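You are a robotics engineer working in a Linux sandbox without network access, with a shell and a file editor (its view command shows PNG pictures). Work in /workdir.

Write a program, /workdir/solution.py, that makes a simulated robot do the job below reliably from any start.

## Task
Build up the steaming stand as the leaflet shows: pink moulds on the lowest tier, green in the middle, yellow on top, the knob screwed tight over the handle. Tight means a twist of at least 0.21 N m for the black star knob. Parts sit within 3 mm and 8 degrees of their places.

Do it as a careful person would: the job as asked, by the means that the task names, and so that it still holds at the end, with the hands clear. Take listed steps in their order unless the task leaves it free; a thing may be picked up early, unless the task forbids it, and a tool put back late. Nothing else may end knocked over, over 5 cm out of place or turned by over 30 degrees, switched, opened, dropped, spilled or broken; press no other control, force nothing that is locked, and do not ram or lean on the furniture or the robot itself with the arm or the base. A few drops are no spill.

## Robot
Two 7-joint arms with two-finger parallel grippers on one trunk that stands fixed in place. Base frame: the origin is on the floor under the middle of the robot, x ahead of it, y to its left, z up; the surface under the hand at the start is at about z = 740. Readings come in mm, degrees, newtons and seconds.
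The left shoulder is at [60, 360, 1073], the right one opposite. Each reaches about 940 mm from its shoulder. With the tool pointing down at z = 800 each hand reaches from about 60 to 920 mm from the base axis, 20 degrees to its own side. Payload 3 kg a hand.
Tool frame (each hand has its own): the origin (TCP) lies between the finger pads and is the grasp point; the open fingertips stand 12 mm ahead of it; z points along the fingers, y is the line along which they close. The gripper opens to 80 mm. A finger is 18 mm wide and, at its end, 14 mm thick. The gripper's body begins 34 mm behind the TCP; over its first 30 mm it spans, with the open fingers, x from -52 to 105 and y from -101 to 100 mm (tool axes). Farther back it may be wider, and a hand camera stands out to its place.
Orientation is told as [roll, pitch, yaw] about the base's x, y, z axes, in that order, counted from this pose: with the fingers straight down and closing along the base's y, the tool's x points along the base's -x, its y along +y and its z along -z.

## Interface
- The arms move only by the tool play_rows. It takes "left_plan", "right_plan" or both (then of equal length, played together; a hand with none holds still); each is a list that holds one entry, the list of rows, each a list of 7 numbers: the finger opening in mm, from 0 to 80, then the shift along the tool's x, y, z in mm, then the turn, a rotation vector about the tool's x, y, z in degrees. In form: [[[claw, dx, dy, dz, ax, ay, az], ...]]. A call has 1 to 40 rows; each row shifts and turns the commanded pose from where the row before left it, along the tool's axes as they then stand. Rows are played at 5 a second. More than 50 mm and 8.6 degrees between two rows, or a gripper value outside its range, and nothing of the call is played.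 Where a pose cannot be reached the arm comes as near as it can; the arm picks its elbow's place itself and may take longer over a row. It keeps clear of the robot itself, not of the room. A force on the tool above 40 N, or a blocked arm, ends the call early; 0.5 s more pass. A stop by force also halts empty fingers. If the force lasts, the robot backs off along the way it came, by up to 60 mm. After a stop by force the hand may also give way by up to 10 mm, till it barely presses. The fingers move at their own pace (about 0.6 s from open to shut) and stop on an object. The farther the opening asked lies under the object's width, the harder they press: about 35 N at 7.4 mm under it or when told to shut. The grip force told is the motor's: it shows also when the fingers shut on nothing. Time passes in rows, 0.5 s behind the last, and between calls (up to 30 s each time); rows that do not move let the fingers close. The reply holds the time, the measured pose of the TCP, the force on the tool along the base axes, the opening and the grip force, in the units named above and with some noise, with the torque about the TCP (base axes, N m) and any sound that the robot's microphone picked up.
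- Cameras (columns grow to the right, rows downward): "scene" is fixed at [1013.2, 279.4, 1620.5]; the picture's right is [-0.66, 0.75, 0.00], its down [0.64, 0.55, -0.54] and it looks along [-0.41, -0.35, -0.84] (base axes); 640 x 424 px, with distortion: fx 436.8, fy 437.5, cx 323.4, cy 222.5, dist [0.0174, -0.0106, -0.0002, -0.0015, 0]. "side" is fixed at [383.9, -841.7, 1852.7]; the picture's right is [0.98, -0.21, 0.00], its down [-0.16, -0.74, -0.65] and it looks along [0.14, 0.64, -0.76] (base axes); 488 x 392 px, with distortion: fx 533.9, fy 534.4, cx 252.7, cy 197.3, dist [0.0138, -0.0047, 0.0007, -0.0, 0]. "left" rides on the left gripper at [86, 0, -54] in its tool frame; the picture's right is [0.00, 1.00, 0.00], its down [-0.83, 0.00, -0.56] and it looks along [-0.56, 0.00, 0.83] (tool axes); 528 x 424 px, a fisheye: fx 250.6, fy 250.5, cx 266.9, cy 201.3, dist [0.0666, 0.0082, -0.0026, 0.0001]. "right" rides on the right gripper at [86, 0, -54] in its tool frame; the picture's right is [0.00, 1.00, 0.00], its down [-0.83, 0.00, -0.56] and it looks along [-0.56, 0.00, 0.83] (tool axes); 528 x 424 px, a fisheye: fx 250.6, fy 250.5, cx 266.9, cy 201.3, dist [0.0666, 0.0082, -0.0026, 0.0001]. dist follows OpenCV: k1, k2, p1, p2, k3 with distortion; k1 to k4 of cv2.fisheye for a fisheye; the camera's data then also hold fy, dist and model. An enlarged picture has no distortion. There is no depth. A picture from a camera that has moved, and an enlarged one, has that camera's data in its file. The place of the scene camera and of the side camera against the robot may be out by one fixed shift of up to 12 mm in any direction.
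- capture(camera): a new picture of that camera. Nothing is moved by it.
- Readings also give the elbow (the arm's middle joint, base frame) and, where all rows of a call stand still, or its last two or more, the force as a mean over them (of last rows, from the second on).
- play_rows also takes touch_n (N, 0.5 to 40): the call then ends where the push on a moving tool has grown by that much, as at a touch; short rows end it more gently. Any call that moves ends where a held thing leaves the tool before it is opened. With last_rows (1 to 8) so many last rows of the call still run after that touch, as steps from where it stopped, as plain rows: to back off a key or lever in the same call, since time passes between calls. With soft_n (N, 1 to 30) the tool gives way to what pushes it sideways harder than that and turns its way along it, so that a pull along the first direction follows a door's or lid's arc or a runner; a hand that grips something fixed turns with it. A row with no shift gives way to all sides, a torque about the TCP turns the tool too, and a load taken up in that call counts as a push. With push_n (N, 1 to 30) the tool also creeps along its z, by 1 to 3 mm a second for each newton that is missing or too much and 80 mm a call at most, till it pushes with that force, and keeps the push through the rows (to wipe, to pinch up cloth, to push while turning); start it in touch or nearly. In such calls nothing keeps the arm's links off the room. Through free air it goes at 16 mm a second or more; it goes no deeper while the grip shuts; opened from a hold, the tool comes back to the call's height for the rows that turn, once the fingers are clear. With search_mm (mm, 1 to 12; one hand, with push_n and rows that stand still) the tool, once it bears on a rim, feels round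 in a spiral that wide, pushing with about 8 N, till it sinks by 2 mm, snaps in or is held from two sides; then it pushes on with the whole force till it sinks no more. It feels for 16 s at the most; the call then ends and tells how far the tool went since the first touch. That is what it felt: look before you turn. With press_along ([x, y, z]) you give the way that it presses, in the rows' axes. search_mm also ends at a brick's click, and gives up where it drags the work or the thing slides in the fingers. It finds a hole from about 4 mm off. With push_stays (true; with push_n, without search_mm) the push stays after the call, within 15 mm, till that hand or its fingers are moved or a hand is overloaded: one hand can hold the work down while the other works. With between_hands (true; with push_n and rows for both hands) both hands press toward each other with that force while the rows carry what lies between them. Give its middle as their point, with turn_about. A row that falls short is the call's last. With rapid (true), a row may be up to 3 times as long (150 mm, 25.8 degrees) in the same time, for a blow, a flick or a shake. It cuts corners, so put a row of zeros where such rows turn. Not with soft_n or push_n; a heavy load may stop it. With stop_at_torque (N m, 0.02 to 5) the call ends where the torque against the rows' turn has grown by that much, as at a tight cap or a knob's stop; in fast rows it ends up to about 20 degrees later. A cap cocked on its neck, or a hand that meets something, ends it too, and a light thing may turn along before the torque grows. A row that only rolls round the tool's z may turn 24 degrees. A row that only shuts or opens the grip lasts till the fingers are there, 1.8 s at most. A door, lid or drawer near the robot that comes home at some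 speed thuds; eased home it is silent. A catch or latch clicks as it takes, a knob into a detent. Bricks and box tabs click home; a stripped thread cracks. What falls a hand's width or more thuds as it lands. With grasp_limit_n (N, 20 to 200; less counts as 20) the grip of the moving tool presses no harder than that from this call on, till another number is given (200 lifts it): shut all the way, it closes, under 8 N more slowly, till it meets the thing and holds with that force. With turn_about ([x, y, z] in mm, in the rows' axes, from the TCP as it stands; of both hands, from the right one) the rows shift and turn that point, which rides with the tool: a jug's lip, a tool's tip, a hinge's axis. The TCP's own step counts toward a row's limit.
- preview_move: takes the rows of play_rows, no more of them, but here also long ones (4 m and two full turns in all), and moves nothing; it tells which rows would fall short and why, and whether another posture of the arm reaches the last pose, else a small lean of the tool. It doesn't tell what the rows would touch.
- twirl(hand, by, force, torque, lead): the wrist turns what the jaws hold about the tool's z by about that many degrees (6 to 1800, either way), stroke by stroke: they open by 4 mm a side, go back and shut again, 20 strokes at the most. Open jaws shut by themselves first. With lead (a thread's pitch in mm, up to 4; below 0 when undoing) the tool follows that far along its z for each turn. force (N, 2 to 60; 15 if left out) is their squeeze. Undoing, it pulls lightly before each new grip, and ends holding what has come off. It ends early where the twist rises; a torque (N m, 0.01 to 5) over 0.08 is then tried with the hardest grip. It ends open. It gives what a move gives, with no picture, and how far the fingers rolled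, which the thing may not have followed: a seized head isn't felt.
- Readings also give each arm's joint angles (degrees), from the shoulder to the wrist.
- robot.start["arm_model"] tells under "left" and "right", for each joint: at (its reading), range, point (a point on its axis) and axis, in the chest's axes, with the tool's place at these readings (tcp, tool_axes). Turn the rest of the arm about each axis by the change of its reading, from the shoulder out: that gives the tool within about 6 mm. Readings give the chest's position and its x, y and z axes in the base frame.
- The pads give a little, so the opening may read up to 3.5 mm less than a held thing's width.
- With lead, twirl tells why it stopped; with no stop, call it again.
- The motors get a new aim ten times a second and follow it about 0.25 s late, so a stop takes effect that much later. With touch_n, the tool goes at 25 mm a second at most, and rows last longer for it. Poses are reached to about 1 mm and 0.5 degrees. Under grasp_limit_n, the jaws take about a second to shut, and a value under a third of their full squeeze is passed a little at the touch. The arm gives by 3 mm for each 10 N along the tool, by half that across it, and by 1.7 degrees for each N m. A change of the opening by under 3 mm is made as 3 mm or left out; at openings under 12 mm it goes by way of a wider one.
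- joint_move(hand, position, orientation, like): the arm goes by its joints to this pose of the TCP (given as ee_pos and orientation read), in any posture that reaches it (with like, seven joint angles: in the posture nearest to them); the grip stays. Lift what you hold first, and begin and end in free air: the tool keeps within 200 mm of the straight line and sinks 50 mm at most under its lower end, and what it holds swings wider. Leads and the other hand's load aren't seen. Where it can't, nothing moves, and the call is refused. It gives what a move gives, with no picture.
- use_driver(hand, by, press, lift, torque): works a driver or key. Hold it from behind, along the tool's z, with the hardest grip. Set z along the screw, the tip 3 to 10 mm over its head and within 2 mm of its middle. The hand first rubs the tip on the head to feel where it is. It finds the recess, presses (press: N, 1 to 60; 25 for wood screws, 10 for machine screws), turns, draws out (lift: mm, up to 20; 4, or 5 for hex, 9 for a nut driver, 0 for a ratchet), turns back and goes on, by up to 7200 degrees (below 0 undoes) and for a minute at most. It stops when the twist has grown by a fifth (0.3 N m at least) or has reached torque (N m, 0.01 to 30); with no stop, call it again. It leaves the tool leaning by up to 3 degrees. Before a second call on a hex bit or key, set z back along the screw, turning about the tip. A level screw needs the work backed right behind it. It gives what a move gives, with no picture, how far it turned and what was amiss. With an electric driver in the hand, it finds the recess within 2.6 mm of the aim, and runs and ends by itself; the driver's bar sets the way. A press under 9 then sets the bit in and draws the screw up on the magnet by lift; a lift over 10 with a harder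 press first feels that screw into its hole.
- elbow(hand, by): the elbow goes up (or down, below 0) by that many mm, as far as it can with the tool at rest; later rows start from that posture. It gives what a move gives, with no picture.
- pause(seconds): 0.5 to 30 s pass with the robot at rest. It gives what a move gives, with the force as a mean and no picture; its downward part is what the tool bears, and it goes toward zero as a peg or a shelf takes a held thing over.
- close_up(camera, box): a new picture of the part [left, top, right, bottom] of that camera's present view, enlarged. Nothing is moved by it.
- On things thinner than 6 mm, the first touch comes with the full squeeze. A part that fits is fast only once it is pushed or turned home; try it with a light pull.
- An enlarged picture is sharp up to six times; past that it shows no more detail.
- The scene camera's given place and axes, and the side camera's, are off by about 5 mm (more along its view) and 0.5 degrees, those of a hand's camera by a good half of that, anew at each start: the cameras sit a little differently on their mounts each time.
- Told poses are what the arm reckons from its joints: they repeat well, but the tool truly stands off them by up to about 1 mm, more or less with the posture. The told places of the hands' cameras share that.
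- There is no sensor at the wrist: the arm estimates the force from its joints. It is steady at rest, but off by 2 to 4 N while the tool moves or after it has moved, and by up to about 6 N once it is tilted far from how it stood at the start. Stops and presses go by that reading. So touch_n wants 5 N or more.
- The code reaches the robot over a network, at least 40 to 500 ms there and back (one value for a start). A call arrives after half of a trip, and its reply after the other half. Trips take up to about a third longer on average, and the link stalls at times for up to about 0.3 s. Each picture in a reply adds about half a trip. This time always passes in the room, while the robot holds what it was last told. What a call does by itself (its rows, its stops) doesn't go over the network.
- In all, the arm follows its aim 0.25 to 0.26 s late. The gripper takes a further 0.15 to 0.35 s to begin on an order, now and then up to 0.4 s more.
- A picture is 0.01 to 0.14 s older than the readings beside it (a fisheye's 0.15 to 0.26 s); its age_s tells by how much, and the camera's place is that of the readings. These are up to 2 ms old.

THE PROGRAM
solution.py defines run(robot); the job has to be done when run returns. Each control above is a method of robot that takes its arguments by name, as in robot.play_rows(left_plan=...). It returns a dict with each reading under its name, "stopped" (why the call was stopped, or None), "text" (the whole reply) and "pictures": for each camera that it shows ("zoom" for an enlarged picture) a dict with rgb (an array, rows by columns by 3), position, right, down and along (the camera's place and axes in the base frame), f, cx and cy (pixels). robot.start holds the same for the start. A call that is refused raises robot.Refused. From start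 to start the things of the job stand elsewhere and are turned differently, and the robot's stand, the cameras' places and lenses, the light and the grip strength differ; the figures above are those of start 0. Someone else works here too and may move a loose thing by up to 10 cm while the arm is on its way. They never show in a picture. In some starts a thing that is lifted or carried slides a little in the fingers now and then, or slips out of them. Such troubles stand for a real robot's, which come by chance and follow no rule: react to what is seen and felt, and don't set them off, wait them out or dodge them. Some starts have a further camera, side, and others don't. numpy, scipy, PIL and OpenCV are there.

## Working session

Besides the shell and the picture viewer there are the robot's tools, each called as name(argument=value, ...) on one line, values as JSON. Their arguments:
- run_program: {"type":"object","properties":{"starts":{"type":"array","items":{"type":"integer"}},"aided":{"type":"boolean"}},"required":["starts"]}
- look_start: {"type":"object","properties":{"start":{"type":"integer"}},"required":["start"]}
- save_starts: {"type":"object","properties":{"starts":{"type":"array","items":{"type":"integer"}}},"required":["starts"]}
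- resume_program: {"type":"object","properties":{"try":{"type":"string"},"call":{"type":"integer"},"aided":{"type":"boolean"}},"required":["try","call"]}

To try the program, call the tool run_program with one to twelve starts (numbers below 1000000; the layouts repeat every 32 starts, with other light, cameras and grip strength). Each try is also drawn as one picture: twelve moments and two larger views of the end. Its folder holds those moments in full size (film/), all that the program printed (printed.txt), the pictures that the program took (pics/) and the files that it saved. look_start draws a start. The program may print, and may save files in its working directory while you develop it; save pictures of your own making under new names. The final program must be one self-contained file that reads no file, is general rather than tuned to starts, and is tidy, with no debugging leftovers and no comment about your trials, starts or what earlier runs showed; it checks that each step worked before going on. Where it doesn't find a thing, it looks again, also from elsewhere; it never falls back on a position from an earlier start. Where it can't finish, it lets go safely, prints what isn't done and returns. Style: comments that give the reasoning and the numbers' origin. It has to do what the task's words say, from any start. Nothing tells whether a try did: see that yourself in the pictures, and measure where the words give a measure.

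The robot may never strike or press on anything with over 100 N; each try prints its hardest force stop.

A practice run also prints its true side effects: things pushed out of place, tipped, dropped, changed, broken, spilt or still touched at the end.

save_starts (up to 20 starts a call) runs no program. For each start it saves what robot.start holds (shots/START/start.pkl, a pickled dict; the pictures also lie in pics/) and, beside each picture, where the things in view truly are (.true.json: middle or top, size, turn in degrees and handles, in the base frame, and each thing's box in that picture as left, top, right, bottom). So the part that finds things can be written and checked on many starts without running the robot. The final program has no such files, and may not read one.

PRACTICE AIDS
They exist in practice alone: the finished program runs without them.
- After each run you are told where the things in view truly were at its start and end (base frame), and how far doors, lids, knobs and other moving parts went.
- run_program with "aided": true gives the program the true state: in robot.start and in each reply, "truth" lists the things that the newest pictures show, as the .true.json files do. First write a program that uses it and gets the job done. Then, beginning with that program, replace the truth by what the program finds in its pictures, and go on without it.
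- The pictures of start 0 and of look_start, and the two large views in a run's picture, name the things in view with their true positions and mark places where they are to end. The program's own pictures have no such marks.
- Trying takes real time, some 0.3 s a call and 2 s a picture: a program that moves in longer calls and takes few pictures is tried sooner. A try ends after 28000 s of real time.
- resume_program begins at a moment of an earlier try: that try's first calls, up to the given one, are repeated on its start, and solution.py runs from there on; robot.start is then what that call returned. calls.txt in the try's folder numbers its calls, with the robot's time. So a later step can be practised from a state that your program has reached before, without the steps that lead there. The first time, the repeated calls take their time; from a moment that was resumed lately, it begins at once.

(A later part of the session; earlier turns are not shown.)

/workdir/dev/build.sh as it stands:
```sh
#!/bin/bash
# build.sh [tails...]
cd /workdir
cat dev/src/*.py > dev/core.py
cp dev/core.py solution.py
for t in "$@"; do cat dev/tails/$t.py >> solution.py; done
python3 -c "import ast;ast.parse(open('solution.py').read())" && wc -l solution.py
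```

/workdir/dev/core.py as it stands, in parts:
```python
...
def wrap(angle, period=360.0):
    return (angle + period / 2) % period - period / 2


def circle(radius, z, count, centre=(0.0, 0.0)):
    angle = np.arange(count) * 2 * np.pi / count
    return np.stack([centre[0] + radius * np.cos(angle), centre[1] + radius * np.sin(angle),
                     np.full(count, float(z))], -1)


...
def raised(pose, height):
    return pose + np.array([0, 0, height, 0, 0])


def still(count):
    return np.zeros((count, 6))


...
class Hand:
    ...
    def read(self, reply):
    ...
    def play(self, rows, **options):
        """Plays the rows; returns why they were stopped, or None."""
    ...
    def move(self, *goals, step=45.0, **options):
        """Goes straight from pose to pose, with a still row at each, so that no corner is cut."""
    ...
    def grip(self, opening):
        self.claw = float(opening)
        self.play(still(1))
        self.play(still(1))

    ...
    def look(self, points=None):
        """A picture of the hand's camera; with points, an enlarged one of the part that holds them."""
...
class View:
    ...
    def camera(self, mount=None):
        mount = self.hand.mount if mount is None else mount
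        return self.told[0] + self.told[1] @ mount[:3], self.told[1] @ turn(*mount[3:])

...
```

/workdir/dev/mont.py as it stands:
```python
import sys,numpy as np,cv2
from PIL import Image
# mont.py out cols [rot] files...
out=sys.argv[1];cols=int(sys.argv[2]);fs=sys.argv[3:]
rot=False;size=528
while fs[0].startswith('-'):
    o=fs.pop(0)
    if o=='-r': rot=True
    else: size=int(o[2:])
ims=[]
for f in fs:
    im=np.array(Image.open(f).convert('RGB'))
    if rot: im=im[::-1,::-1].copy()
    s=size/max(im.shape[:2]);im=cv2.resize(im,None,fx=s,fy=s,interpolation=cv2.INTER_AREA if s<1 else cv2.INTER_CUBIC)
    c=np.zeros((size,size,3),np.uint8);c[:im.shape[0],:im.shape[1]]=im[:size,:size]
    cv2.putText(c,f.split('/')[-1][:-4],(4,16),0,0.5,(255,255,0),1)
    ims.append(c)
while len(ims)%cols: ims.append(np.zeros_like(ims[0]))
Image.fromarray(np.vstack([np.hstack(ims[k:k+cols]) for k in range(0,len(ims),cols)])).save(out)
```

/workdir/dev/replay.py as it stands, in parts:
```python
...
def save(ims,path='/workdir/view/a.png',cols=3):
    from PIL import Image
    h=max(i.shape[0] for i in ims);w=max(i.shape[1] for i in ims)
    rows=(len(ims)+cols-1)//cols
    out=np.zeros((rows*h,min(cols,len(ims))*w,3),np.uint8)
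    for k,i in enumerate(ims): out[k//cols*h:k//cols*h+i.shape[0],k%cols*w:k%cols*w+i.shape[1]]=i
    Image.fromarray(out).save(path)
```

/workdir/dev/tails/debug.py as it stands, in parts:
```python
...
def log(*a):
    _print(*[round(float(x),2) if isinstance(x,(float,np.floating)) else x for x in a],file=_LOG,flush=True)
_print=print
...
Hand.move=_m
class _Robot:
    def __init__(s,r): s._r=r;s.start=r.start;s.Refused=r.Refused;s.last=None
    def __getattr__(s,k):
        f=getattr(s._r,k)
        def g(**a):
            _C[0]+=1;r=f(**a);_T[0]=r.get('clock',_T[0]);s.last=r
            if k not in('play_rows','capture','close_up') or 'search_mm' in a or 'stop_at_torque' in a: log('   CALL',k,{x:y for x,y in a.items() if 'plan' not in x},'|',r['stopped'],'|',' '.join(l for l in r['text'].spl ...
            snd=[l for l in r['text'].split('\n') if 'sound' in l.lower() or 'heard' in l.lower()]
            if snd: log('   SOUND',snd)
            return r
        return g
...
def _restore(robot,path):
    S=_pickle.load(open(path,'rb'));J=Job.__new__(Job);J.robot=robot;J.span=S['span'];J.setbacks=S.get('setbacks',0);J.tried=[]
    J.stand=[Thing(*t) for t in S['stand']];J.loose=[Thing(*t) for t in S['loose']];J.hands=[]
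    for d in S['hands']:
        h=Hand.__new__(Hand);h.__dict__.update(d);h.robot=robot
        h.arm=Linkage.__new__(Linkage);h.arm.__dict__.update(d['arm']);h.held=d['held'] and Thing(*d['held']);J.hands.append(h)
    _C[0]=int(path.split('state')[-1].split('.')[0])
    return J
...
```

View /workdir/view/a.png

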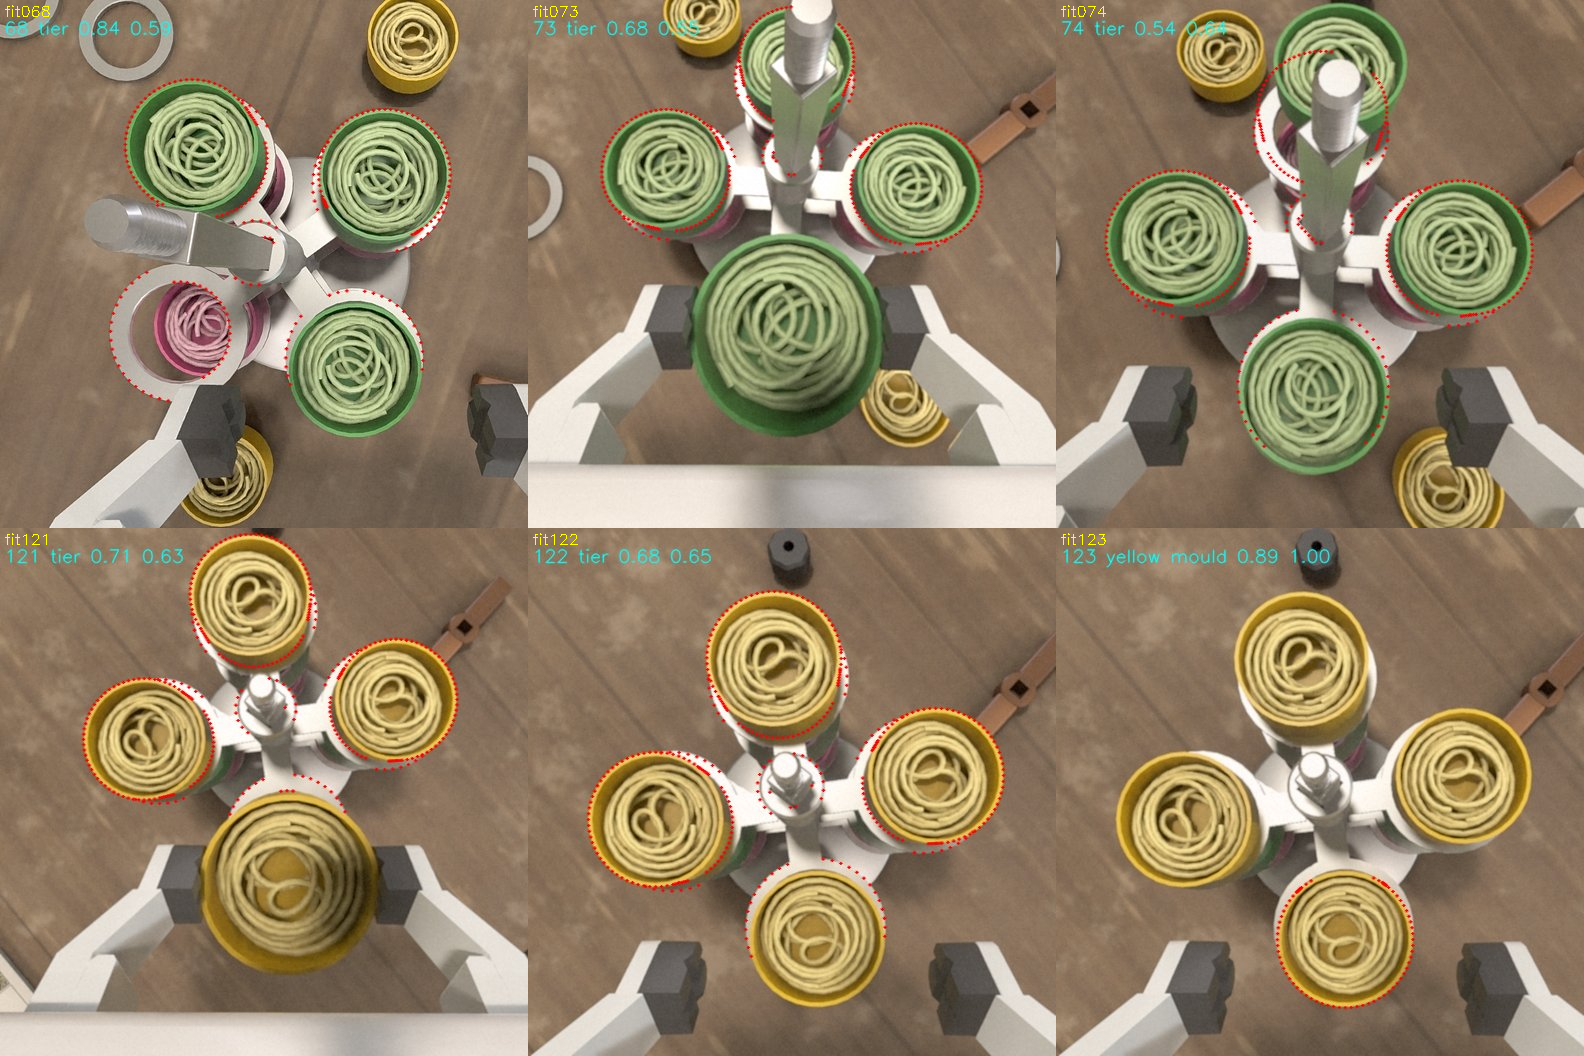

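```bash
cd /workdir; sed -n 155,168p runs/025_start5/calls.txt | cut -c1-260; cat dev/tails/t3.py | head -40; grep -h SOUND runs/025_start*/log.txt | sort | uniq -c | head -20
cat > dev/tails/t4.py <<'EOF'

def _show(robot,tag,keys=('green','tier','yellow','base'),cam='scene'):
    r=robot.capture(camera=cam)
    _print(tag,'; '.join(f"{x['name'].replace(' nest mould','').replace('steaming ','')} {[round(float(v),1) for v in x['centre']]} t{x.get('tilt')} y{x.get('yaw')}" for x in r['truth'] if any(k in x['name'] for k in keys) and x['centre'][2]>790))
    return r
def run(robot):
    _show(robot,'at start',cam='left')
    rows=lambda claw,n=1:[[[claw,0,0,0,0,0,0]]*n]
    r=robot.play_rows(left_plan=rows(0,3));_print(r['left_force'],r['left_moment']);_show(robot,'still',cam='left')
    for c in (56,60,64):
        r=robot.play_rows(left_plan=rows(c,2));_print(r['left_force'],r['left_gripper_width'],r['text'][-200:]);_show(robot,f'open {c}',cam='left')
EOF
dev/build.sh debug t4
```

```text
155 268.7 s play_rows
156 271.1 s play_rows
157 272.6 s play_rows
158 273.4 s play_rows
159 278.0 s play_rows
160 278.1 s close_up
161 279.6 s play_rows
162 281.8 s play_rows
163 283.4 s play_rows
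164 284.2 s play_rows
165 285.4 s play_rows
166 285.5 s close_up
167 289.6 s play_rows
168 295.3 s play_rows


def run(robot):
    robot=_Robot(robot);J=_restore(robot,'/workdir/runs/020_start1/state197.pkl')
    h=J.hands[1]
    J.screw_on(h)
    def tr():
        T={x['name'].split()[-1]:x for x in robot.capture(camera='left')['truth']}
        return ' '.join(f"{k}={T[k]['yaw']:.0f}/{T[k]['tilt']}" for k in ('base','knob') if k in T)
    log('STEPS',tr())
    h.move(raised(h.pose,-40));h.grip(0);M=[]
    h.play(np.zeros((5,6)),push_n=20,push_stays=True)
    for k in range(16):
        h.play(rolls(-3,24),push_n=20,push_stays=True);M.append(f'{h.pose[3]:.0f}:{h.twist}'+(f'(w{h.width} z{h.pose[2]:.0f} {tr()})' if k%4==3 else ''))
    log('STEPS',' '.join(M))
    h.ease();h.grip(46);h.move(raised(h.pose,40))
      1    SOUND ['heard: thud, thud']
1527 solution.py
```

resume_program(try="025_start5", call=162, aided=true)

```text
start 5: the program ran to its end; ended at 288 s after 9 calls; force stops 0; side effects: none; picture: runs/026_start5/film.png
truly, at the start (base frame, mm): steaming stand base middle [699.0, 31.0, 837.0], turned -79.0 degrees; pink nest mould middle [611.0, 165.0, 753.0], turned -90.0 degrees; pink nest mould middle [801.0, -243.0, 753.0], turned -30.0 degrees; pink nest mould middle [781.0, 255.0, 753.0], turned 44.0 degrees; pink nest mould middle [481.0, -22.0, 753.0], turned 25.0 degrees; steaming tier middle [901.0, 150.0, 763.0], turned -90.0 degrees; green nest mould middle [679.0, 256.0, 753.0], turned -68.0 degrees; green nest mould middle [549.0, -228.0, 753.0], turned 89.0 degrees; green nest mould middle [781.0, -125.0, 753.0], turned 44.0 degrees; green nest mould middle [781.0, 165.0, 753.0], turned 111.0 degrees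; steaming tier middle [901.0, -110.0, 763.0], turned -90.0 degrees; yellow nest mould middle [452.0, 212.0, 753.0], turned 29.0 degrees; yellow nest mould middle [682.0, -120.0, 753.0], turned -9.0 degrees; yellow nest mould middle [931.0, -250.0, 753.0], turned -61.0 degrees; yellow nest mould middle [696.0, 165.0, 753.0], turned 111.0 degrees; wooden lifting handle middle [514.0, 59.0, 747.0], turned -172.0 degrees
truly, at the end (base frame, mm): steaming stand base middle [699.0, 31.0, 837.0], turned -79.0 degrees; pink nest mould middle [729.0, 79.0, 775.0], turned 40.0 degrees; pink nest mould middle [667.0, -17.0, 775.0], turned -30.0 degrees; pink nest mould middle [651.0, 63.0, 775.0], turned 5.0 degrees; pink nest mould middle [746.0, -1.0, 775.0], turned 25.0 degrees; steaming tier middle [698.0, 32.0, 837.0], turned -79.0 degrees; green nest mould middle [746.0, 0.0, 821.0], turned 61.0 degrees; green nest mould middle [729.0, 79.0, 821.0], turned 100.0 degrees; green nest mould middle [648.0, 64.0, 827.0], turned -98.0 degrees; green nest mould middle [646.0, -23.0, 830.0], turned -142.0 degrees; steaming tier middle [901.0, -110.0, 763.0], turned -90.0 degrees; yellow nest mould middle [452.0, 212.0, 753.0], turned 29.0 degrees; yellow nest mould middle [682.0, -120.0, 753.0], turned -9.0 degrees; yellow nest mould middle [931.0, -250.0, 753.0], turned -61.0 degrees; yellow nest mould middle [696.0, 165.0, 753.0], turned 111.0 degrees; wooden lifting handle middle [514.0, 59.0, 747.0], turned -172.0 degrees
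at start stand base [699.0, 31.0, 837.0] t0 y-79.0; tier [699.0, 31.0, 837.0] t1 y-77.0; green [747.0, 1.0, 822.0] t3 y91.0; green [728.0, 79.0, 820.0] t1 y99.0; green [651.0, 62.0, 821.0] t1 y-112.0; green [670.0, -15.0, 823.0] t1 y-123.0
[-1.3, 1.3, 2.1] [-0.22, -0.14, 0.38]
still stand base [699.0, 31.0, 837.0] t0 y-79.0; tier [699.0, 31.0, 837.0] t1 y-77.0; green [745.0, 1.0, 825.0] t1 y70.0; green [728.0, 79.0, 820.0] t1 y99.0; green [648.0, 61.0, 827.0] t17 y-102.0; green [652.0, -26.0, 832.0] t3 y-126.0
[-1.4, 1.4, 1.9] 55.8 right_elbow: [-42.1, -312.0, 1379.1]
left joints allow a turn about the tool's z of: [290.0, -60.0]
chest position: [-0.2, -0.0, 1073.1]
chest axes: [[1.0, 0.0, 0.0], [0.0, 1.0, 0.0], [0.0, 0.0, 1.0]]
open 56 stand base [699.0, 31.0, 837.0] t0 y-79.0; tier [698.0, 32.0, 837.0] t0 y-79.0; green [746.0, 0.0, 821.0] t0 y61.0; green [729.0, 79.0, 821.0] t0 y100.0; green [648.0, 64.0, 827.0] t22 y-98.0; green [646.0, -23.0, 830.0] t0 y-142.0
[-1.3, 1.4, 1.9] 59.8 right_elbow: [-42.1, -312.0, 1379.1]
left joints allow a turn about the tool's z of: [290.0, -60.0]
chest position: [-0.2, -0.0, 1073.1]
chest axes: [[1.0, 0.0, 0.0], [0.0, 1.0, 0.0], [0.0, 0.0, 1.0]]
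open 60 stand base [699.0, 31.0, 837.0] t0 y-79.0; tier [698.0, 32.0, 837.0] t0 y-79.0; green [746.0, 0.0, 821.0] t0 y61.0; green [729.0, 79.0, 821.0] t0 y100.0; green [648.0, 64.0, 827.0] t22 y-98.0; green [646.0, -23.0, 830.0] t0 y-142.0
[-1.4, 1.2, 1.9] 63.8 right_elbow: [-42.1, -312.0, 1379.1]
left joints allow a turn about the tool's z of: [290.0, -60.0]
chest position: [-0.2, -0.0, 1073.1]
chest axes: [[1.0, 0.0, 0.0], [0.0, 1.0, 0.0], [0.0, 0.0, 1.0]]
open 64 stand base [699.0, 31.0, 837.0] t0 y-79.0; tier [698.0, 32.0, 837.0] t0 y-79.0; green [746.0, 0.0, 821.0] t0 y61.0; green [729.0, 79.0, 821.0] t0 y100.0; green [648.0, 64.0, 827.0] t22 y-98.0; green [646.0, -23.0, 830.0] t0 y-142.0
```

```bash
cd /workdir; cat > dev/tails/t4.py <<'EOF'

def run(robot):
    robot=_Robot(robot);J=_restore(robot,'/workdir/runs/025_start5/state151.pkl')
    r,l=J.hands
    for h in J.hands: h.read(robot.start)
    l.claw=0.;
    l.move(raised(l.pose,130),np.array([500,60,1000,240,44.7]))
    r.move(np.array([480,-200,1080,270,0.]),np.array([480,-80,1030,270,-56.]))
    v=r.look();_Image.fromarray(v.rgb).save('side0.png')
    v=r.look(np.vstack([circle(36,z,12,l.pose) for z in (960,1010)]));_Image.fromarray(v.rgb).save('side1.png')
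    _pickle.dump((v.picture,v.camera(),l.pose,robot.last.get('truth')),open('side1.pkl','wb'))
    _print([x for x in robot.last['truth'] if 'green' in x['name']])
EOF
dev/build.sh debug t4
```

```text
1528 solution.py
```

resume_program(try="025_start5", call=159, aided=true)

```text
start 5: the program ran to its end; ended at 286 s after 4 calls; force stops 0; side effects: ss green1 is still touched; picture: runs/027_start5/film.png
truly, at the start (base frame, mm): steaming stand base middle [699.0, 31.0, 837.0], turned -79.0 degrees; pink nest mould middle [611.0, 165.0, 753.0], turned -90.0 degrees; pink nest mould middle [801.0, -243.0, 753.0], turned -30.0 degrees; pink nest mould middle [781.0, 255.0, 753.0], turned 44.0 degrees; pink nest mould middle [481.0, -22.0, 753.0], turned 25.0 degrees; steaming tier middle [901.0, 150.0, 763.0], turned -90.0 degrees; green nest mould middle [679.0, 256.0, 753.0], turned -68.0 degrees; green nest mould middle [549.0, -228.0, 753.0], turned 89.0 degrees; green nest mould middle [781.0, -125.0, 753.0], turned 44.0 degrees; green nest mould middle [781.0, 165.0, 753.0], turned 111.0 degrees; steaming tier middle [901.0, -110.0, 763.0], turned -90.0 degrees; yellow nest mould middle [452.0, 212.0, 753.0], turned 29.0 degrees; yellow nest mould middle [682.0, -120.0, 753.0], turned -9.0 degrees; yellow nest mould middle [931.0, -250.0, 753.0], turned -61.0 degrees; yellow nest mould middle [696.0, 165.0, 753.0], turned 111.0 degrees; wooden lifting handle middle [514.0, 59.0, 747.0], turned -172.0 degrees
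truly, at the end (base frame, mm): steaming stand base middle [699.0, 31.0, 837.0], turned -79.0 degrees; pink nest mould middle [729.0, 79.0, 775.0], turned 40.0 degrees; pink nest mould middle [667.0, -17.0, 775.0], turned -31.0 degrees; pink nest mould middle [651.0, 63.0, 775.0], turned 5.0 degrees; pink nest mould middle [746.0, -1.0, 775.0], turned 25.0 degrees; steaming tier middle [699.0, 31.0, 837.0], turned -78.0 degrees; green nest mould middle [746.0, 0.0, 821.0], turned 73.0 degrees; green nest mould middle [500.0, 59.0, 987.0], turned 99.0 degrees; green nest mould middle [651.0, 62.0, 821.0], turned -131.0 degrees; green nest mould middle [668.0, -17.0, 821.0], turned -131.0 degrees; steaming tier middle [901.0, -110.0, 763.0], turned -90.0 degrees; yellow nest mould middle [452.0, 212.0, 753.0], turned 29.0 degrees; yellow nest mould middle [682.0, -120.0, 753.0], turned -9.0 degrees; yellow nest mould middle [931.0, -250.0, 753.0], turned -61.0 degrees; yellow nest mould middle [696.0, 165.0, 753.0], turned 111.0 degrees; wooden lifting handle middle [514.0, 59.0, 747.0], turned -172.0 degrees
[{'name': 'green nest mould', 'centre': [746.0, 0.0, 821.0], 'size': [54.0, 54.0, 26.0], 'yaw': 73.0, 'tilt': 0, 'foot_top_z': [808.0, 834.0]}, {'name': 'green nest mould', 'centre': [500.0, 59.0, 987.0], 'size': [54.0, 54.0, 26.0], 'yaw': 99.0, 'tilt': 0, 'foot_top_z': [974.0, 1000.0]}, {'name': 'green nest mould', 'centre': [651.0, 62.0, 821.0], 'size': [54.0, 54.0, 26.0], 'yaw': -131.0, 'tilt': 0, 'foot_top_z': [808.0, 834.0]}, {'name': 'green nest mould', 'centre': [668.0, -17.0, 821.0], 'size': [54.0, 54.0, 26.0], 'yaw': -131.0, 'tilt': 0, 'foot_top_z': [808.0, 834.0]}]
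```

```bash
cd /workdir; python3 dev/mont.py view/a.png 2 runs/027_start5/side0.png runs/027_start5/side1.png
```

```text
(no output)
```

View /workdir/view/a.png

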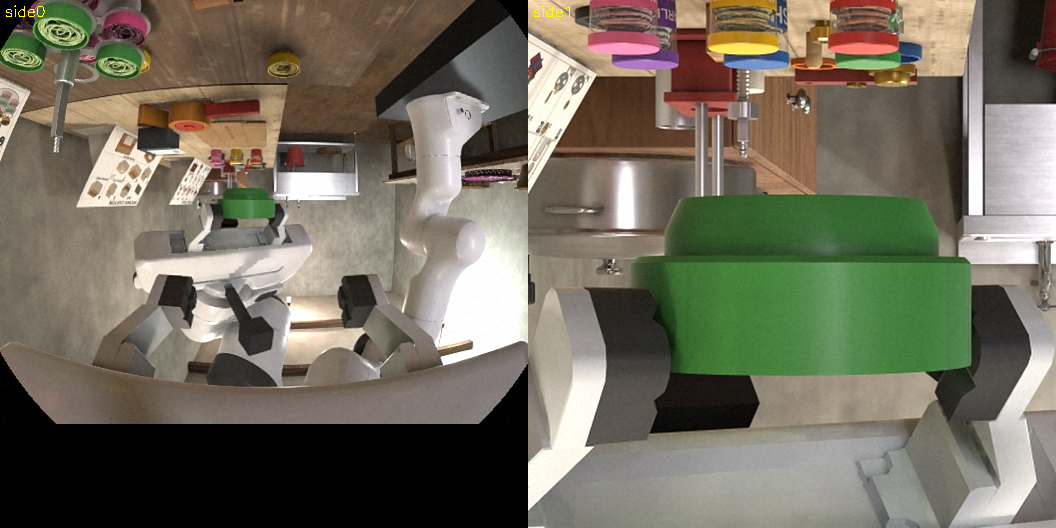

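```bash
cd /workdir; python3 - <<'EOF'
import re
p='dev/tails/debug.py';s=open(p).read()
s=s.replace("""            snd=[l for""","""            if k in('capture','close_up') and 'truth' in r: _watch(r['truth'])
            snd=[l for""")
s=s.replace("class _Robot:","""_W={}
def _watch(T):
    b=[x for x in T if 'base' in x['name']]
    if not b: return
    c=np.array(b[0]['centre']);out=[];bad=''
    for x in T:
        d=np.array(x['centre'])-c
        if np.hypot(*d[:2])>85 or x is b[0] or x['centre'][2]<770: continue
        n=x['name'].split()[0 if 'mould' in x['name'] else -1]
        if 'mould' in x['name']:
            dz=x['centre'][2]-dict(pink=775,green=821,yellow=867)[n]
            if dz>15: continue
            a=np.degrees(np.arctan2(d[1],d[0]))-b[0]['yaw'];q=int(a%360//90);key=(n,q)
            dy=wrap(x['yaw']-b[0]['yaw']-_W.get(key,x['yaw']-b[0]['yaw']));_W[key]=x['yaw']-b[0]['yaw']
            if abs(dz)>2.5 or x['tilt']>6: bad=' BAD'
            if abs(dy)>2.5 or abs(dz)>2.5 or x['tilt']>6: out.append(f"{n[0]}{q}:dz{dz:.0f} t{x['tilt']} dyaw{dy:.0f}")
        elif np.hypot(*d[:2])<5: out.append(f"{n}:z{x['centre'][2]:.0f} t{x['tilt']} y{wrap(x['yaw']-b[0]['yaw'],90):.0f}")
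    log(f'   WATCH c{_C[0]}{bad} base',c[:2],b[0]['yaw'],' | '.join(out))
class _Robot:""")
open(p,'w').write(s)
EOF
cat > dev/tails/t4.py <<'EOF'

def run(robot):
    robot=_Robot(robot);J=_restore(robot,'/workdir/runs/025_start5/state151.pkl')
    r,l=J.hands
    for h in J.hands: h.read(robot.start)
    l.claw=0.
    def tr(tag):
        T=robot.capture(camera='left')['truth']
        m=[x for x in T if 'green' in x['name']][1];log('T',tag,m['centre'],m['tilt'],l.pose,l.force);return np.array(m['centre'])
    c=tr('start');robot.pause(seconds=5);tr('waited')
    goal=l.pose+np.r_[np.array([729,79,821])-c,0,0]
    for dz in (14,9,6,4,2,1,0,-1,-2):
        l.move(raised(goal,dz));l.play(still(3));tr(f'dz {dz}')
EOF
dev/build.sh debug t4
```

```text
1548 solution.py
```

resume_program(try="025_start5", call=159, aided=true)

```text
start 5: the program ran to its end; ended at 305 s after 30 calls; force stops 0; side effects: ss green1 is still touched; picture: runs/028_start5/film.png
truly, at the start (base frame, mm): steaming stand base middle [699.0, 31.0, 837.0], turned -79.0 degrees; pink nest mould middle [611.0, 165.0, 753.0], turned -90.0 degrees; pink nest mould middle [801.0, -243.0, 753.0], turned -30.0 degrees; pink nest mould middle [781.0, 255.0, 753.0], turned 44.0 degrees; pink nest mould middle [481.0, -22.0, 753.0], turned 25.0 degrees; steaming tier middle [901.0, 150.0, 763.0], turned -90.0 degrees; green nest mould middle [679.0, 256.0, 753.0], turned -68.0 degrees; green nest mould middle [549.0, -228.0, 753.0], turned 89.0 degrees; green nest mould middle [781.0, -125.0, 753.0], turned 44.0 degrees; green nest mould middle [781.0, 165.0, 753.0], turned 111.0 degrees; steaming tier middle [901.0, -110.0, 763.0], turned -90.0 degrees; yellow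 nest mould middle [452.0, 212.0, 753.0], turned 29.0 degrees; yellow nest mould middle [682.0, -120.0, 753.0], turned -9.0 degrees; yellow nest mould middle [931.0, -250.0, 753.0], turned -61.0 degrees; yellow nest mould middle [696.0, 165.0, 753.0], turned 111.0 degrees; wooden lifting handle middle [514.0, 59.0, 747.0], turned -172.0 degrees
truly, at the end (base frame, mm): steaming stand base middle [699.0, 31.0, 837.0], turned -79.0 degrees; pink nest mould middle [729.0, 79.0, 775.0], turned 40.0 degrees; pink nest mould middle [667.0, -17.0, 775.0], turned -30.0 degrees; pink nest mould middle [651.0, 63.0, 775.0], turned 5.0 degrees; pink nest mould middle [746.0, -1.0, 775.0], turned 25.0 degrees; steaming tier middle [699.0, 31.0, 837.0], turned -78.0 degrees; green nest mould middle [745.0, 2.0, 827.0], turned 92.0 degrees; green nest mould middle [729.0, 79.0, 820.0], turned 99.0 degrees; green nest mould middle [649.0, 63.0, 826.0], turned -131.0 degrees; green nest mould middle [668.0, -18.0, 823.0], turned -123.0 degrees; steaming tier middle [901.0, -110.0, 763.0], turned -90.0 degrees; yellow nest mould middle [452.0, 212.0, 753.0], turned 29.0 degrees; yellow nest mould middle [682.0, -120.0, 753.0], turned -9.0 degrees; yellow nest mould middle [931.0, -250.0, 753.0], turned -61.0 degrees; yellow nest mould middle [696.0, 165.0, 753.0], turned 111.0 degrees; wooden lifting handle middle [514.0, 59.0, 747.0], turned -172.0 degrees
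```

```bash
cd /workdir; grep -E '^T |WATCH' runs/028_start5/log.txt | cut -c1-200
```

```text
   WATCH c152 base [699.  31.] -79.0 tier:z837 t0 y1
T start [729.0, 79.0, 866.0] 0 [729.9   80.   879.85 239.86  44.7 ] [-1.5  2.6  0.6]
   WATCH c154 base [699.  31.] -79.0 tier:z837 t0 y1
T waited [729.0, 79.0, 866.0] 0 [729.9   80.   879.85 239.86  44.7 ] [-1.5  2.6  0.6]
   WATCH c157 BAD base [699.  31.] -79.0 tier:z837 t0 y1 | g1:dz15 t0 dyaw0
T dz 14 [730.0, 79.0, 836.0] 0 [730.6   80.   848.95 239.85  44.8 ] [-1.4  1.8  1.3]
   WATCH c160 BAD base [699.  31.] -79.0 tier:z837 t0 y1 | g1:dz10 t0 dyaw0
T dz 9 [729.0, 79.0, 831.0] 0 [729.5   79.6  844.25 239.86  44.7 ] [-1.7  1.9  1.8]
   WATCH c163 BAD base [699.  31.] -79.0 tier:z837 t0 y1 | g1:dz6 t0 dyaw0
T dz 6 [729.0, 80.0, 827.0] 0 [730.1   80.4  840.25 239.86  44.7 ] [-1.7  3.   2.2]
   WATCH c166 BAD base [699.  31.] -79.0 tier:z837 t0 y1 | g1:dz5 t0 dyaw0
T dz 4 [728.0, 79.0, 826.0] 0 [729.2   79.6  839.15 239.86  44.7 ] [-1.3  2.7  2.2]
   WATCH c169 BAD base [699.  31.] -79.0 tier:z837 t0 y2 | g1:dz3 t0 dyaw0
T dz 2 [729.0, 80.0, 824.0] 0 [729.7   80.5  837.15 239.85  44.8 ] [-0.9  2.8  1.9]
   WATCH c172 base [699.  31.] -79.0 tier:z837 t0 y2
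T dz 1 [730.0, 79.0, 822.0] 0 [730.2   79.9  835.95 239.86  44.7 ] [-0.6  2.6  0.7]
   WATCH c175 base [699.  31.] -79.0 tier:z837 t0 y2
T dz 0 [730.0, 79.0, 821.0] 0 [730.4   79.8  834.65 239.86  44.7 ] [-0.9  2.7  0.7]
   WATCH c178 base [699.  31.] -79.0 tier:z837 t1 y2
T dz -1 [729.0, 79.0, 821.0] 0 [729.6   80.3  834.35 239.86  44.8 ] [-0.2  2.4  2.1]
   WATCH c181 BAD base [699.  31.] -79.0 tier:z837 t1 y1 | g0:dz4 t2 dyaw17 | g2:dz5 t16 dyaw0 | g3:dz4 t5 dyaw6
T dz -2 [729.0, 79.0, 820.0] 1 [729.7   80.6  833.35 239.82  44.5 ] [-1.5  1.8  3.3]
```

```bash
cd /workdir; cat > dev/tails/t4.py <<'EOF'

def run(robot):
    robot=_Robot(robot);J=_restore(robot,'/workdir/runs/025_start5/state151.pkl')
    r,l=J.hands
    for h in J.hands: h.read(robot.start)
    l.claw=0.
    def tr(tag):
        T=robot.capture(camera='left')['truth']
        m=[x for x in T if 'green' in x['name']][1];log('T',tag,m['centre'],m['tilt'],l.pose,l.force);return np.array(m['centre'])
    c=tr('start');rad=np.array([.53,.85,0]);tan=np.array([-.85,.53,0])
    for dz,a,b in ((4,0,0),(6,0,0),(8,0,0),(10,0,0),(6,2,0),(6,-2,0),(6,0,2.5),(4,2.5,0),(4,-2.5,0),(8,3,0),(8,-3,0),(8,0,3),(6,3.5,0),(6,-3.5,0),(10,3,0),(10,-3,0)):
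        off=l.pose[:3]-c
        goal=np.r_[np.array([729,79,821])+a*rad+b*tan+off,240,45]
        l.move(raised(goal,14));l.move(raised(goal,dz),touch_n=7);tr(f'dz {dz} rad {a} tan {b}: held')
        l.grip(64);c=tr('    dropped')
        l.move(np.r_[c+off,240,45]);l.grip(0);l.move(raised(l.pose,30));c=tr('    lifted')
EOF
dev/build.sh debug t4
```

```text
1551 solution.py
```

resume_program(try="025_start5", call=159, aided=true)

```text
start 5: the program ran to its end; ended at 420 s after 177 calls; force stops 0; side effects: ss green1 is still touched; picture: runs/029_start5/film.png
truly, at the start (base frame, mm): steaming stand base middle [699.0, 31.0, 837.0], turned -79.0 degrees; pink nest mould middle [611.0, 165.0, 753.0], turned -90.0 degrees; pink nest mould middle [801.0, -243.0, 753.0], turned -30.0 degrees; pink nest mould middle [781.0, 255.0, 753.0], turned 44.0 degrees; pink nest mould middle [481.0, -22.0, 753.0], turned 25.0 degrees; steaming tier middle [901.0, 150.0, 763.0], turned -90.0 degrees; green nest mould middle [679.0, 256.0, 753.0], turned -68.0 degrees; green nest mould middle [549.0, -228.0, 753.0], turned 89.0 degrees; green nest mould middle [781.0, -125.0, 753.0], turned 44.0 degrees; green nest mould middle [781.0, 165.0, 753.0], turned 111.0 degrees; steaming tier middle [901.0, -110.0, 763.0], turned -90.0 degrees; yellow nest mould middle [452.0, 212.0, 753.0], turned 29.0 degrees; yellow nest mould middle [682.0, -120.0, 753.0], turned -9.0 degrees; yellow nest mould middle [931.0, -250.0, 753.0], turned -61.0 degrees; yellow nest mould middle [696.0, 165.0, 753.0], turned 111.0 degrees; wooden lifting handle middle [514.0, 59.0, 747.0], turned -172.0 degrees
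truly, at the end (base frame, mm): steaming stand base middle [698.0, 31.0, 837.0], turned -79.0 degrees; pink nest mould middle [729.0, 79.0, 775.0], turned 40.0 degrees; pink nest mould middle [667.0, -17.0, 775.0], turned -30.0 degrees; pink nest mould middle [651.0, 63.0, 775.0], turned 5.0 degrees; pink nest mould middle [746.0, -1.0, 775.0], turned 25.0 degrees; steaming tier middle [698.0, 31.0, 837.0], turned -77.0 degrees; green nest mould middle [750.0, 0.0, 827.0], turned 72.0 degrees; green nest mould middle [729.0, 79.0, 851.0], turned 105.0 degrees; green nest mould middle [651.0, 61.0, 821.0], turned -109.0 degrees; green nest mould middle [622.0, -34.0, 753.0], turned 139.0 degrees; steaming tier middle [901.0, -110.0, 763.0], turned -90.0 degrees; yellow nest mould middle [452.0, 212.0, 753.0], turned 29.0 degrees; yellow nest mould middle [682.0, -120.0, 753.0], turned -9.0 degrees; yellow nest mould middle [931.0, -250.0, 753.0], turned -61.0 degrees; yellow nest mould middle [696.0, 165.0, 753.0], turned 111.0 degrees; wooden lifting handle middle [514.0, 59.0, 747.0], turned -172.0 degrees
```

```bash
cd /workdir; grep -E '^T |WATCH' runs/029_start5/log.txt | sed -e 's/base \[699.  31.\] -79.0//' -e 's/\] \([0-9]*\) \[.*/] t\1/' -e 's/   WATCH c[0-9]*//' | paste - - | cut -c1-170
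```

```text
  tier:z837 t0 y1	T start [729.0, 79.0, 866.0] t0
 BAD  tier:z837 t0 y1 | g1:dz5 t0 dyaw0	T dz 4 rad 0 tan 0: held [729.0, 79.0, 826.0] t0
  tier:z837 t0 y1	T     dropped [730.0, 78.0, 821.0] t0
  tier:z837 t0 y1	T     lifted [729.0, 78.0, 851.0] t0
 BAD  tier:z837 t0 y1 | g1:dz6 t0 dyaw0	T dz 6 rad 0 tan 0: held [729.0, 79.0, 827.0] t0
  tier:z837 t0 y1	T     dropped [729.0, 79.0, 821.0] t0
  tier:z837 t0 y1	T     lifted [728.0, 79.0, 851.0] t0
 BAD  tier:z837 t0 y1 | g1:dz8 t0 dyaw0	T dz 8 rad 0 tan 0: held [729.0, 79.0, 829.0] t0
  tier:z837 t0 y1	T     dropped [729.0, 79.0, 821.0] t0
  tier:z837 t0 y1	T     lifted [729.0, 79.0, 851.0] t0
 BAD  tier:z837 t0 y1 | g1:dz9 t0 dyaw1	T dz 10 rad 0 tan 0: held [729.0, 79.0, 830.0] t0
  tier:z837 t0 y1	T     dropped [729.0, 78.0, 821.0] t0
  tier:z837 t0 y1	T     lifted [730.0, 78.0, 851.0] t1
 BAD  tier:z837 t0 y2 | g1:dz6 t0 dyaw0	T dz 6 rad 2 tan 0: held [730.0, 81.0, 827.0] t0
  tier:z837 t0 y1	T     dropped [729.0, 79.0, 821.0] t0
  tier:z837 t0 y2	T     lifted [729.0, 79.0, 850.0] t0
 BAD  tier:z837 t0 y2 | g1:dz7 t1 dyaw0	T dz 6 rad -2 tan 0: held [728.0, 77.0, 828.0] t1
  tier:z837 t0 y2	T     dropped [729.0, 79.0, 821.0] t0
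  tier:z837 t0 y2	T     lifted [730.0, 80.0, 851.0] t0
 BAD  tier:z837 t0 y3 | g1:dz7 t0 dyaw0	T dz 6 rad 0 tan 2.5: held [726.0, 80.0, 828.0] t0
  tier:z837 t0 y2	T     dropped [729.0, 80.0, 821.0] t0
  tier:z837 t0 y2	T     lifted [729.0, 80.0, 851.0] t1
 BAD  tier:z837 t0 y2 | g1:dz3 t0 dyaw1	T dz 4 rad 2.5 tan 0: held [730.0, 81.0, 824.0] t0
  tier:z837 t0 y2	T     dropped [729.0, 80.0, 821.0] t0
  tier:z837 t0 y2	T     lifted [729.0, 80.0, 851.0] t0
 BAD  tier:z837 t0 y2 | g1:dz4 t0 dyaw1	T dz 4 rad -2.5 tan 0: held [728.0, 77.0, 825.0] t0
 BAD base [698.  31.] -79.0 tier:z837 t0 y1 | g0:dz6 t27 dyaw-4 | g2:dz0 t0 dyaw8	T     dropped [728.0, 78.0, 821.0] t0
 BAD base [698.  31.] -79.0 tier:z837 t0 y2 | g0:dz6 t27 dyaw0	T     lifted [727.0, 78.0, 852.0] t0
 BAD base [698.  31.] -79.0 tier:z837 t0 y0 | g0:dz6 t22 dyaw-2 | g1:dz7 t1 dyaw0 | g2:dz1 t3 dyaw-8	T dz 8 rad 3 tan 0: held [731.0, 81.0, 828.0] t1
 BAD base [698.  31.] -79.0 tier:z837 t0 y0 | g0:dz6 t22 dyaw-3	T     dropped [729.0, 78.0, 821.0] t0
 BAD base [698.  31.] -79.0 tier:z837 t0 y0 | g0:dz6 t22 dyaw0	T     lifted [730.0, 78.0, 851.0] t0
 BAD base [698.  31.] -79.0 tier:z837 t0 y0 | g0:dz6 t22 dyaw0 | g1:dz8 t1 dyaw0	T dz 8 rad -3 tan 0: held [728.0, 77.0, 829.0] t1
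 BAD base [698.  31.] -79.0 tier:z837 t0 y0 | g0:dz6 t22 dyaw0	T     dropped [730.0, 79.0, 821.0] t0
 BAD base [698.  31.] -79.0 tier:z837 t0 y0 | g0:dz6 t22 dyaw0	T     lifted [730.0, 79.0, 851.0] t0
 BAD base [698.  31.] -79.0 tier:z837 t1 y1 | g0:dz6 t22 dyaw1 | g1:dz8 t0 dyaw0	T dz 8 rad 0 tan 3: held [726.0, 82.0, 829.0] t0
 BAD base [698.  31.] -79.0 tier:z837 t0 y1 | g0:dz6 t22 dyaw0	T     dropped [730.0, 78.0, 821.0] t0
 BAD base [698.  31.] -79.0 tier:z837 t0 y1 | g0:dz6 t22 dyaw-1	T     lifted [730.0, 78.0, 851.0] t1
 BAD base [698.  31.] -79.0 tier:z837 t2 y0 | g0:dz6 t22 dyaw0 | g1:dz7 t1 dyaw0	T dz 6 rad 3.5 tan 0: held [731.0, 82.0, 828.0] t1
 BAD base [698.  31.] -79.0 tier:z837 t0 y-2 | g0:dz6 t22 dyaw0 | g1:dz0 t0 dyaw-7 | g2:dz0 t0 dyaw13	T     dropped [732.0, 77.0, 821.0] t0
 BAD base [698.  31.] -79.0 tier:z837 t0 y-2 | g0:dz6 t22 dyaw0	T     lifted [731.0, 77.0, 851.0] t1
 BAD base [698.  31.] -79.0 tier:z837 t2 y-2 | g0:dz6 t22 dyaw0 | g1:dz8 t1 dyaw0	T dz 6 rad -3.5 tan 0: held [727.0, 76.0, 829.0] t1
 BAD base [698.  31.] -79.0 tier:z837 t0 y-2 | g0:dz6 t22 dyaw0 | g1:dz5 t11 dyaw0	T     dropped [729.0, 76.0, 826.0] t11
 BAD base [698.  31.] -79.0 tier:z837 t0 y-1 | g0:dz6 t22 dyaw1	T     lifted [729.0, 76.0, 856.0] t12
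 BAD base [698.  31.] -79.0 tier:z837 t0 y-1 | g0:dz6 t22 dyaw0 | g1:dz10 t12 dyaw1	T dz 10 rad 3 tan 0: held [731.0, 81.0, 831.0] t12
 BAD base [698.  31.] -79.0 tier:z837 t0 y1 | g0:dz6 t23 dyaw-4 | g1:dz0 t0 dyaw7 | g2:dz0 t0 dyaw13	T     dropped [728.0, 78.0, 821.0] t0
 BAD base [698.  31.] -79.0 tier:z837 t0 y1 | g0:dz6 t22 dyaw5 | g2:dz0 t0 dyaw-7	T     lifted [729.0, 78.0, 850.0] t3
 BAD base [698.  31.] -79.0 tier:z837 t0 y1 | g0:dz6 t22 dyaw0 | g1:dz11 t3 dyaw2	T dz 10 rad -3 tan 0: held [728.0, 77.0, 832.0] t3
 BAD base [698.  31.] -79.0 tier:z837 t0 y0 | g0:dz6 t23 dyaw0	T     dropped [729.0, 79.0, 821.0] t0
 BAD base [698.  31.] -79.0 tier:z837 t0 y2 | g0:dz6 t21 dyaw5	T     lifted [729.0, 79.0, 851.0] t1
```

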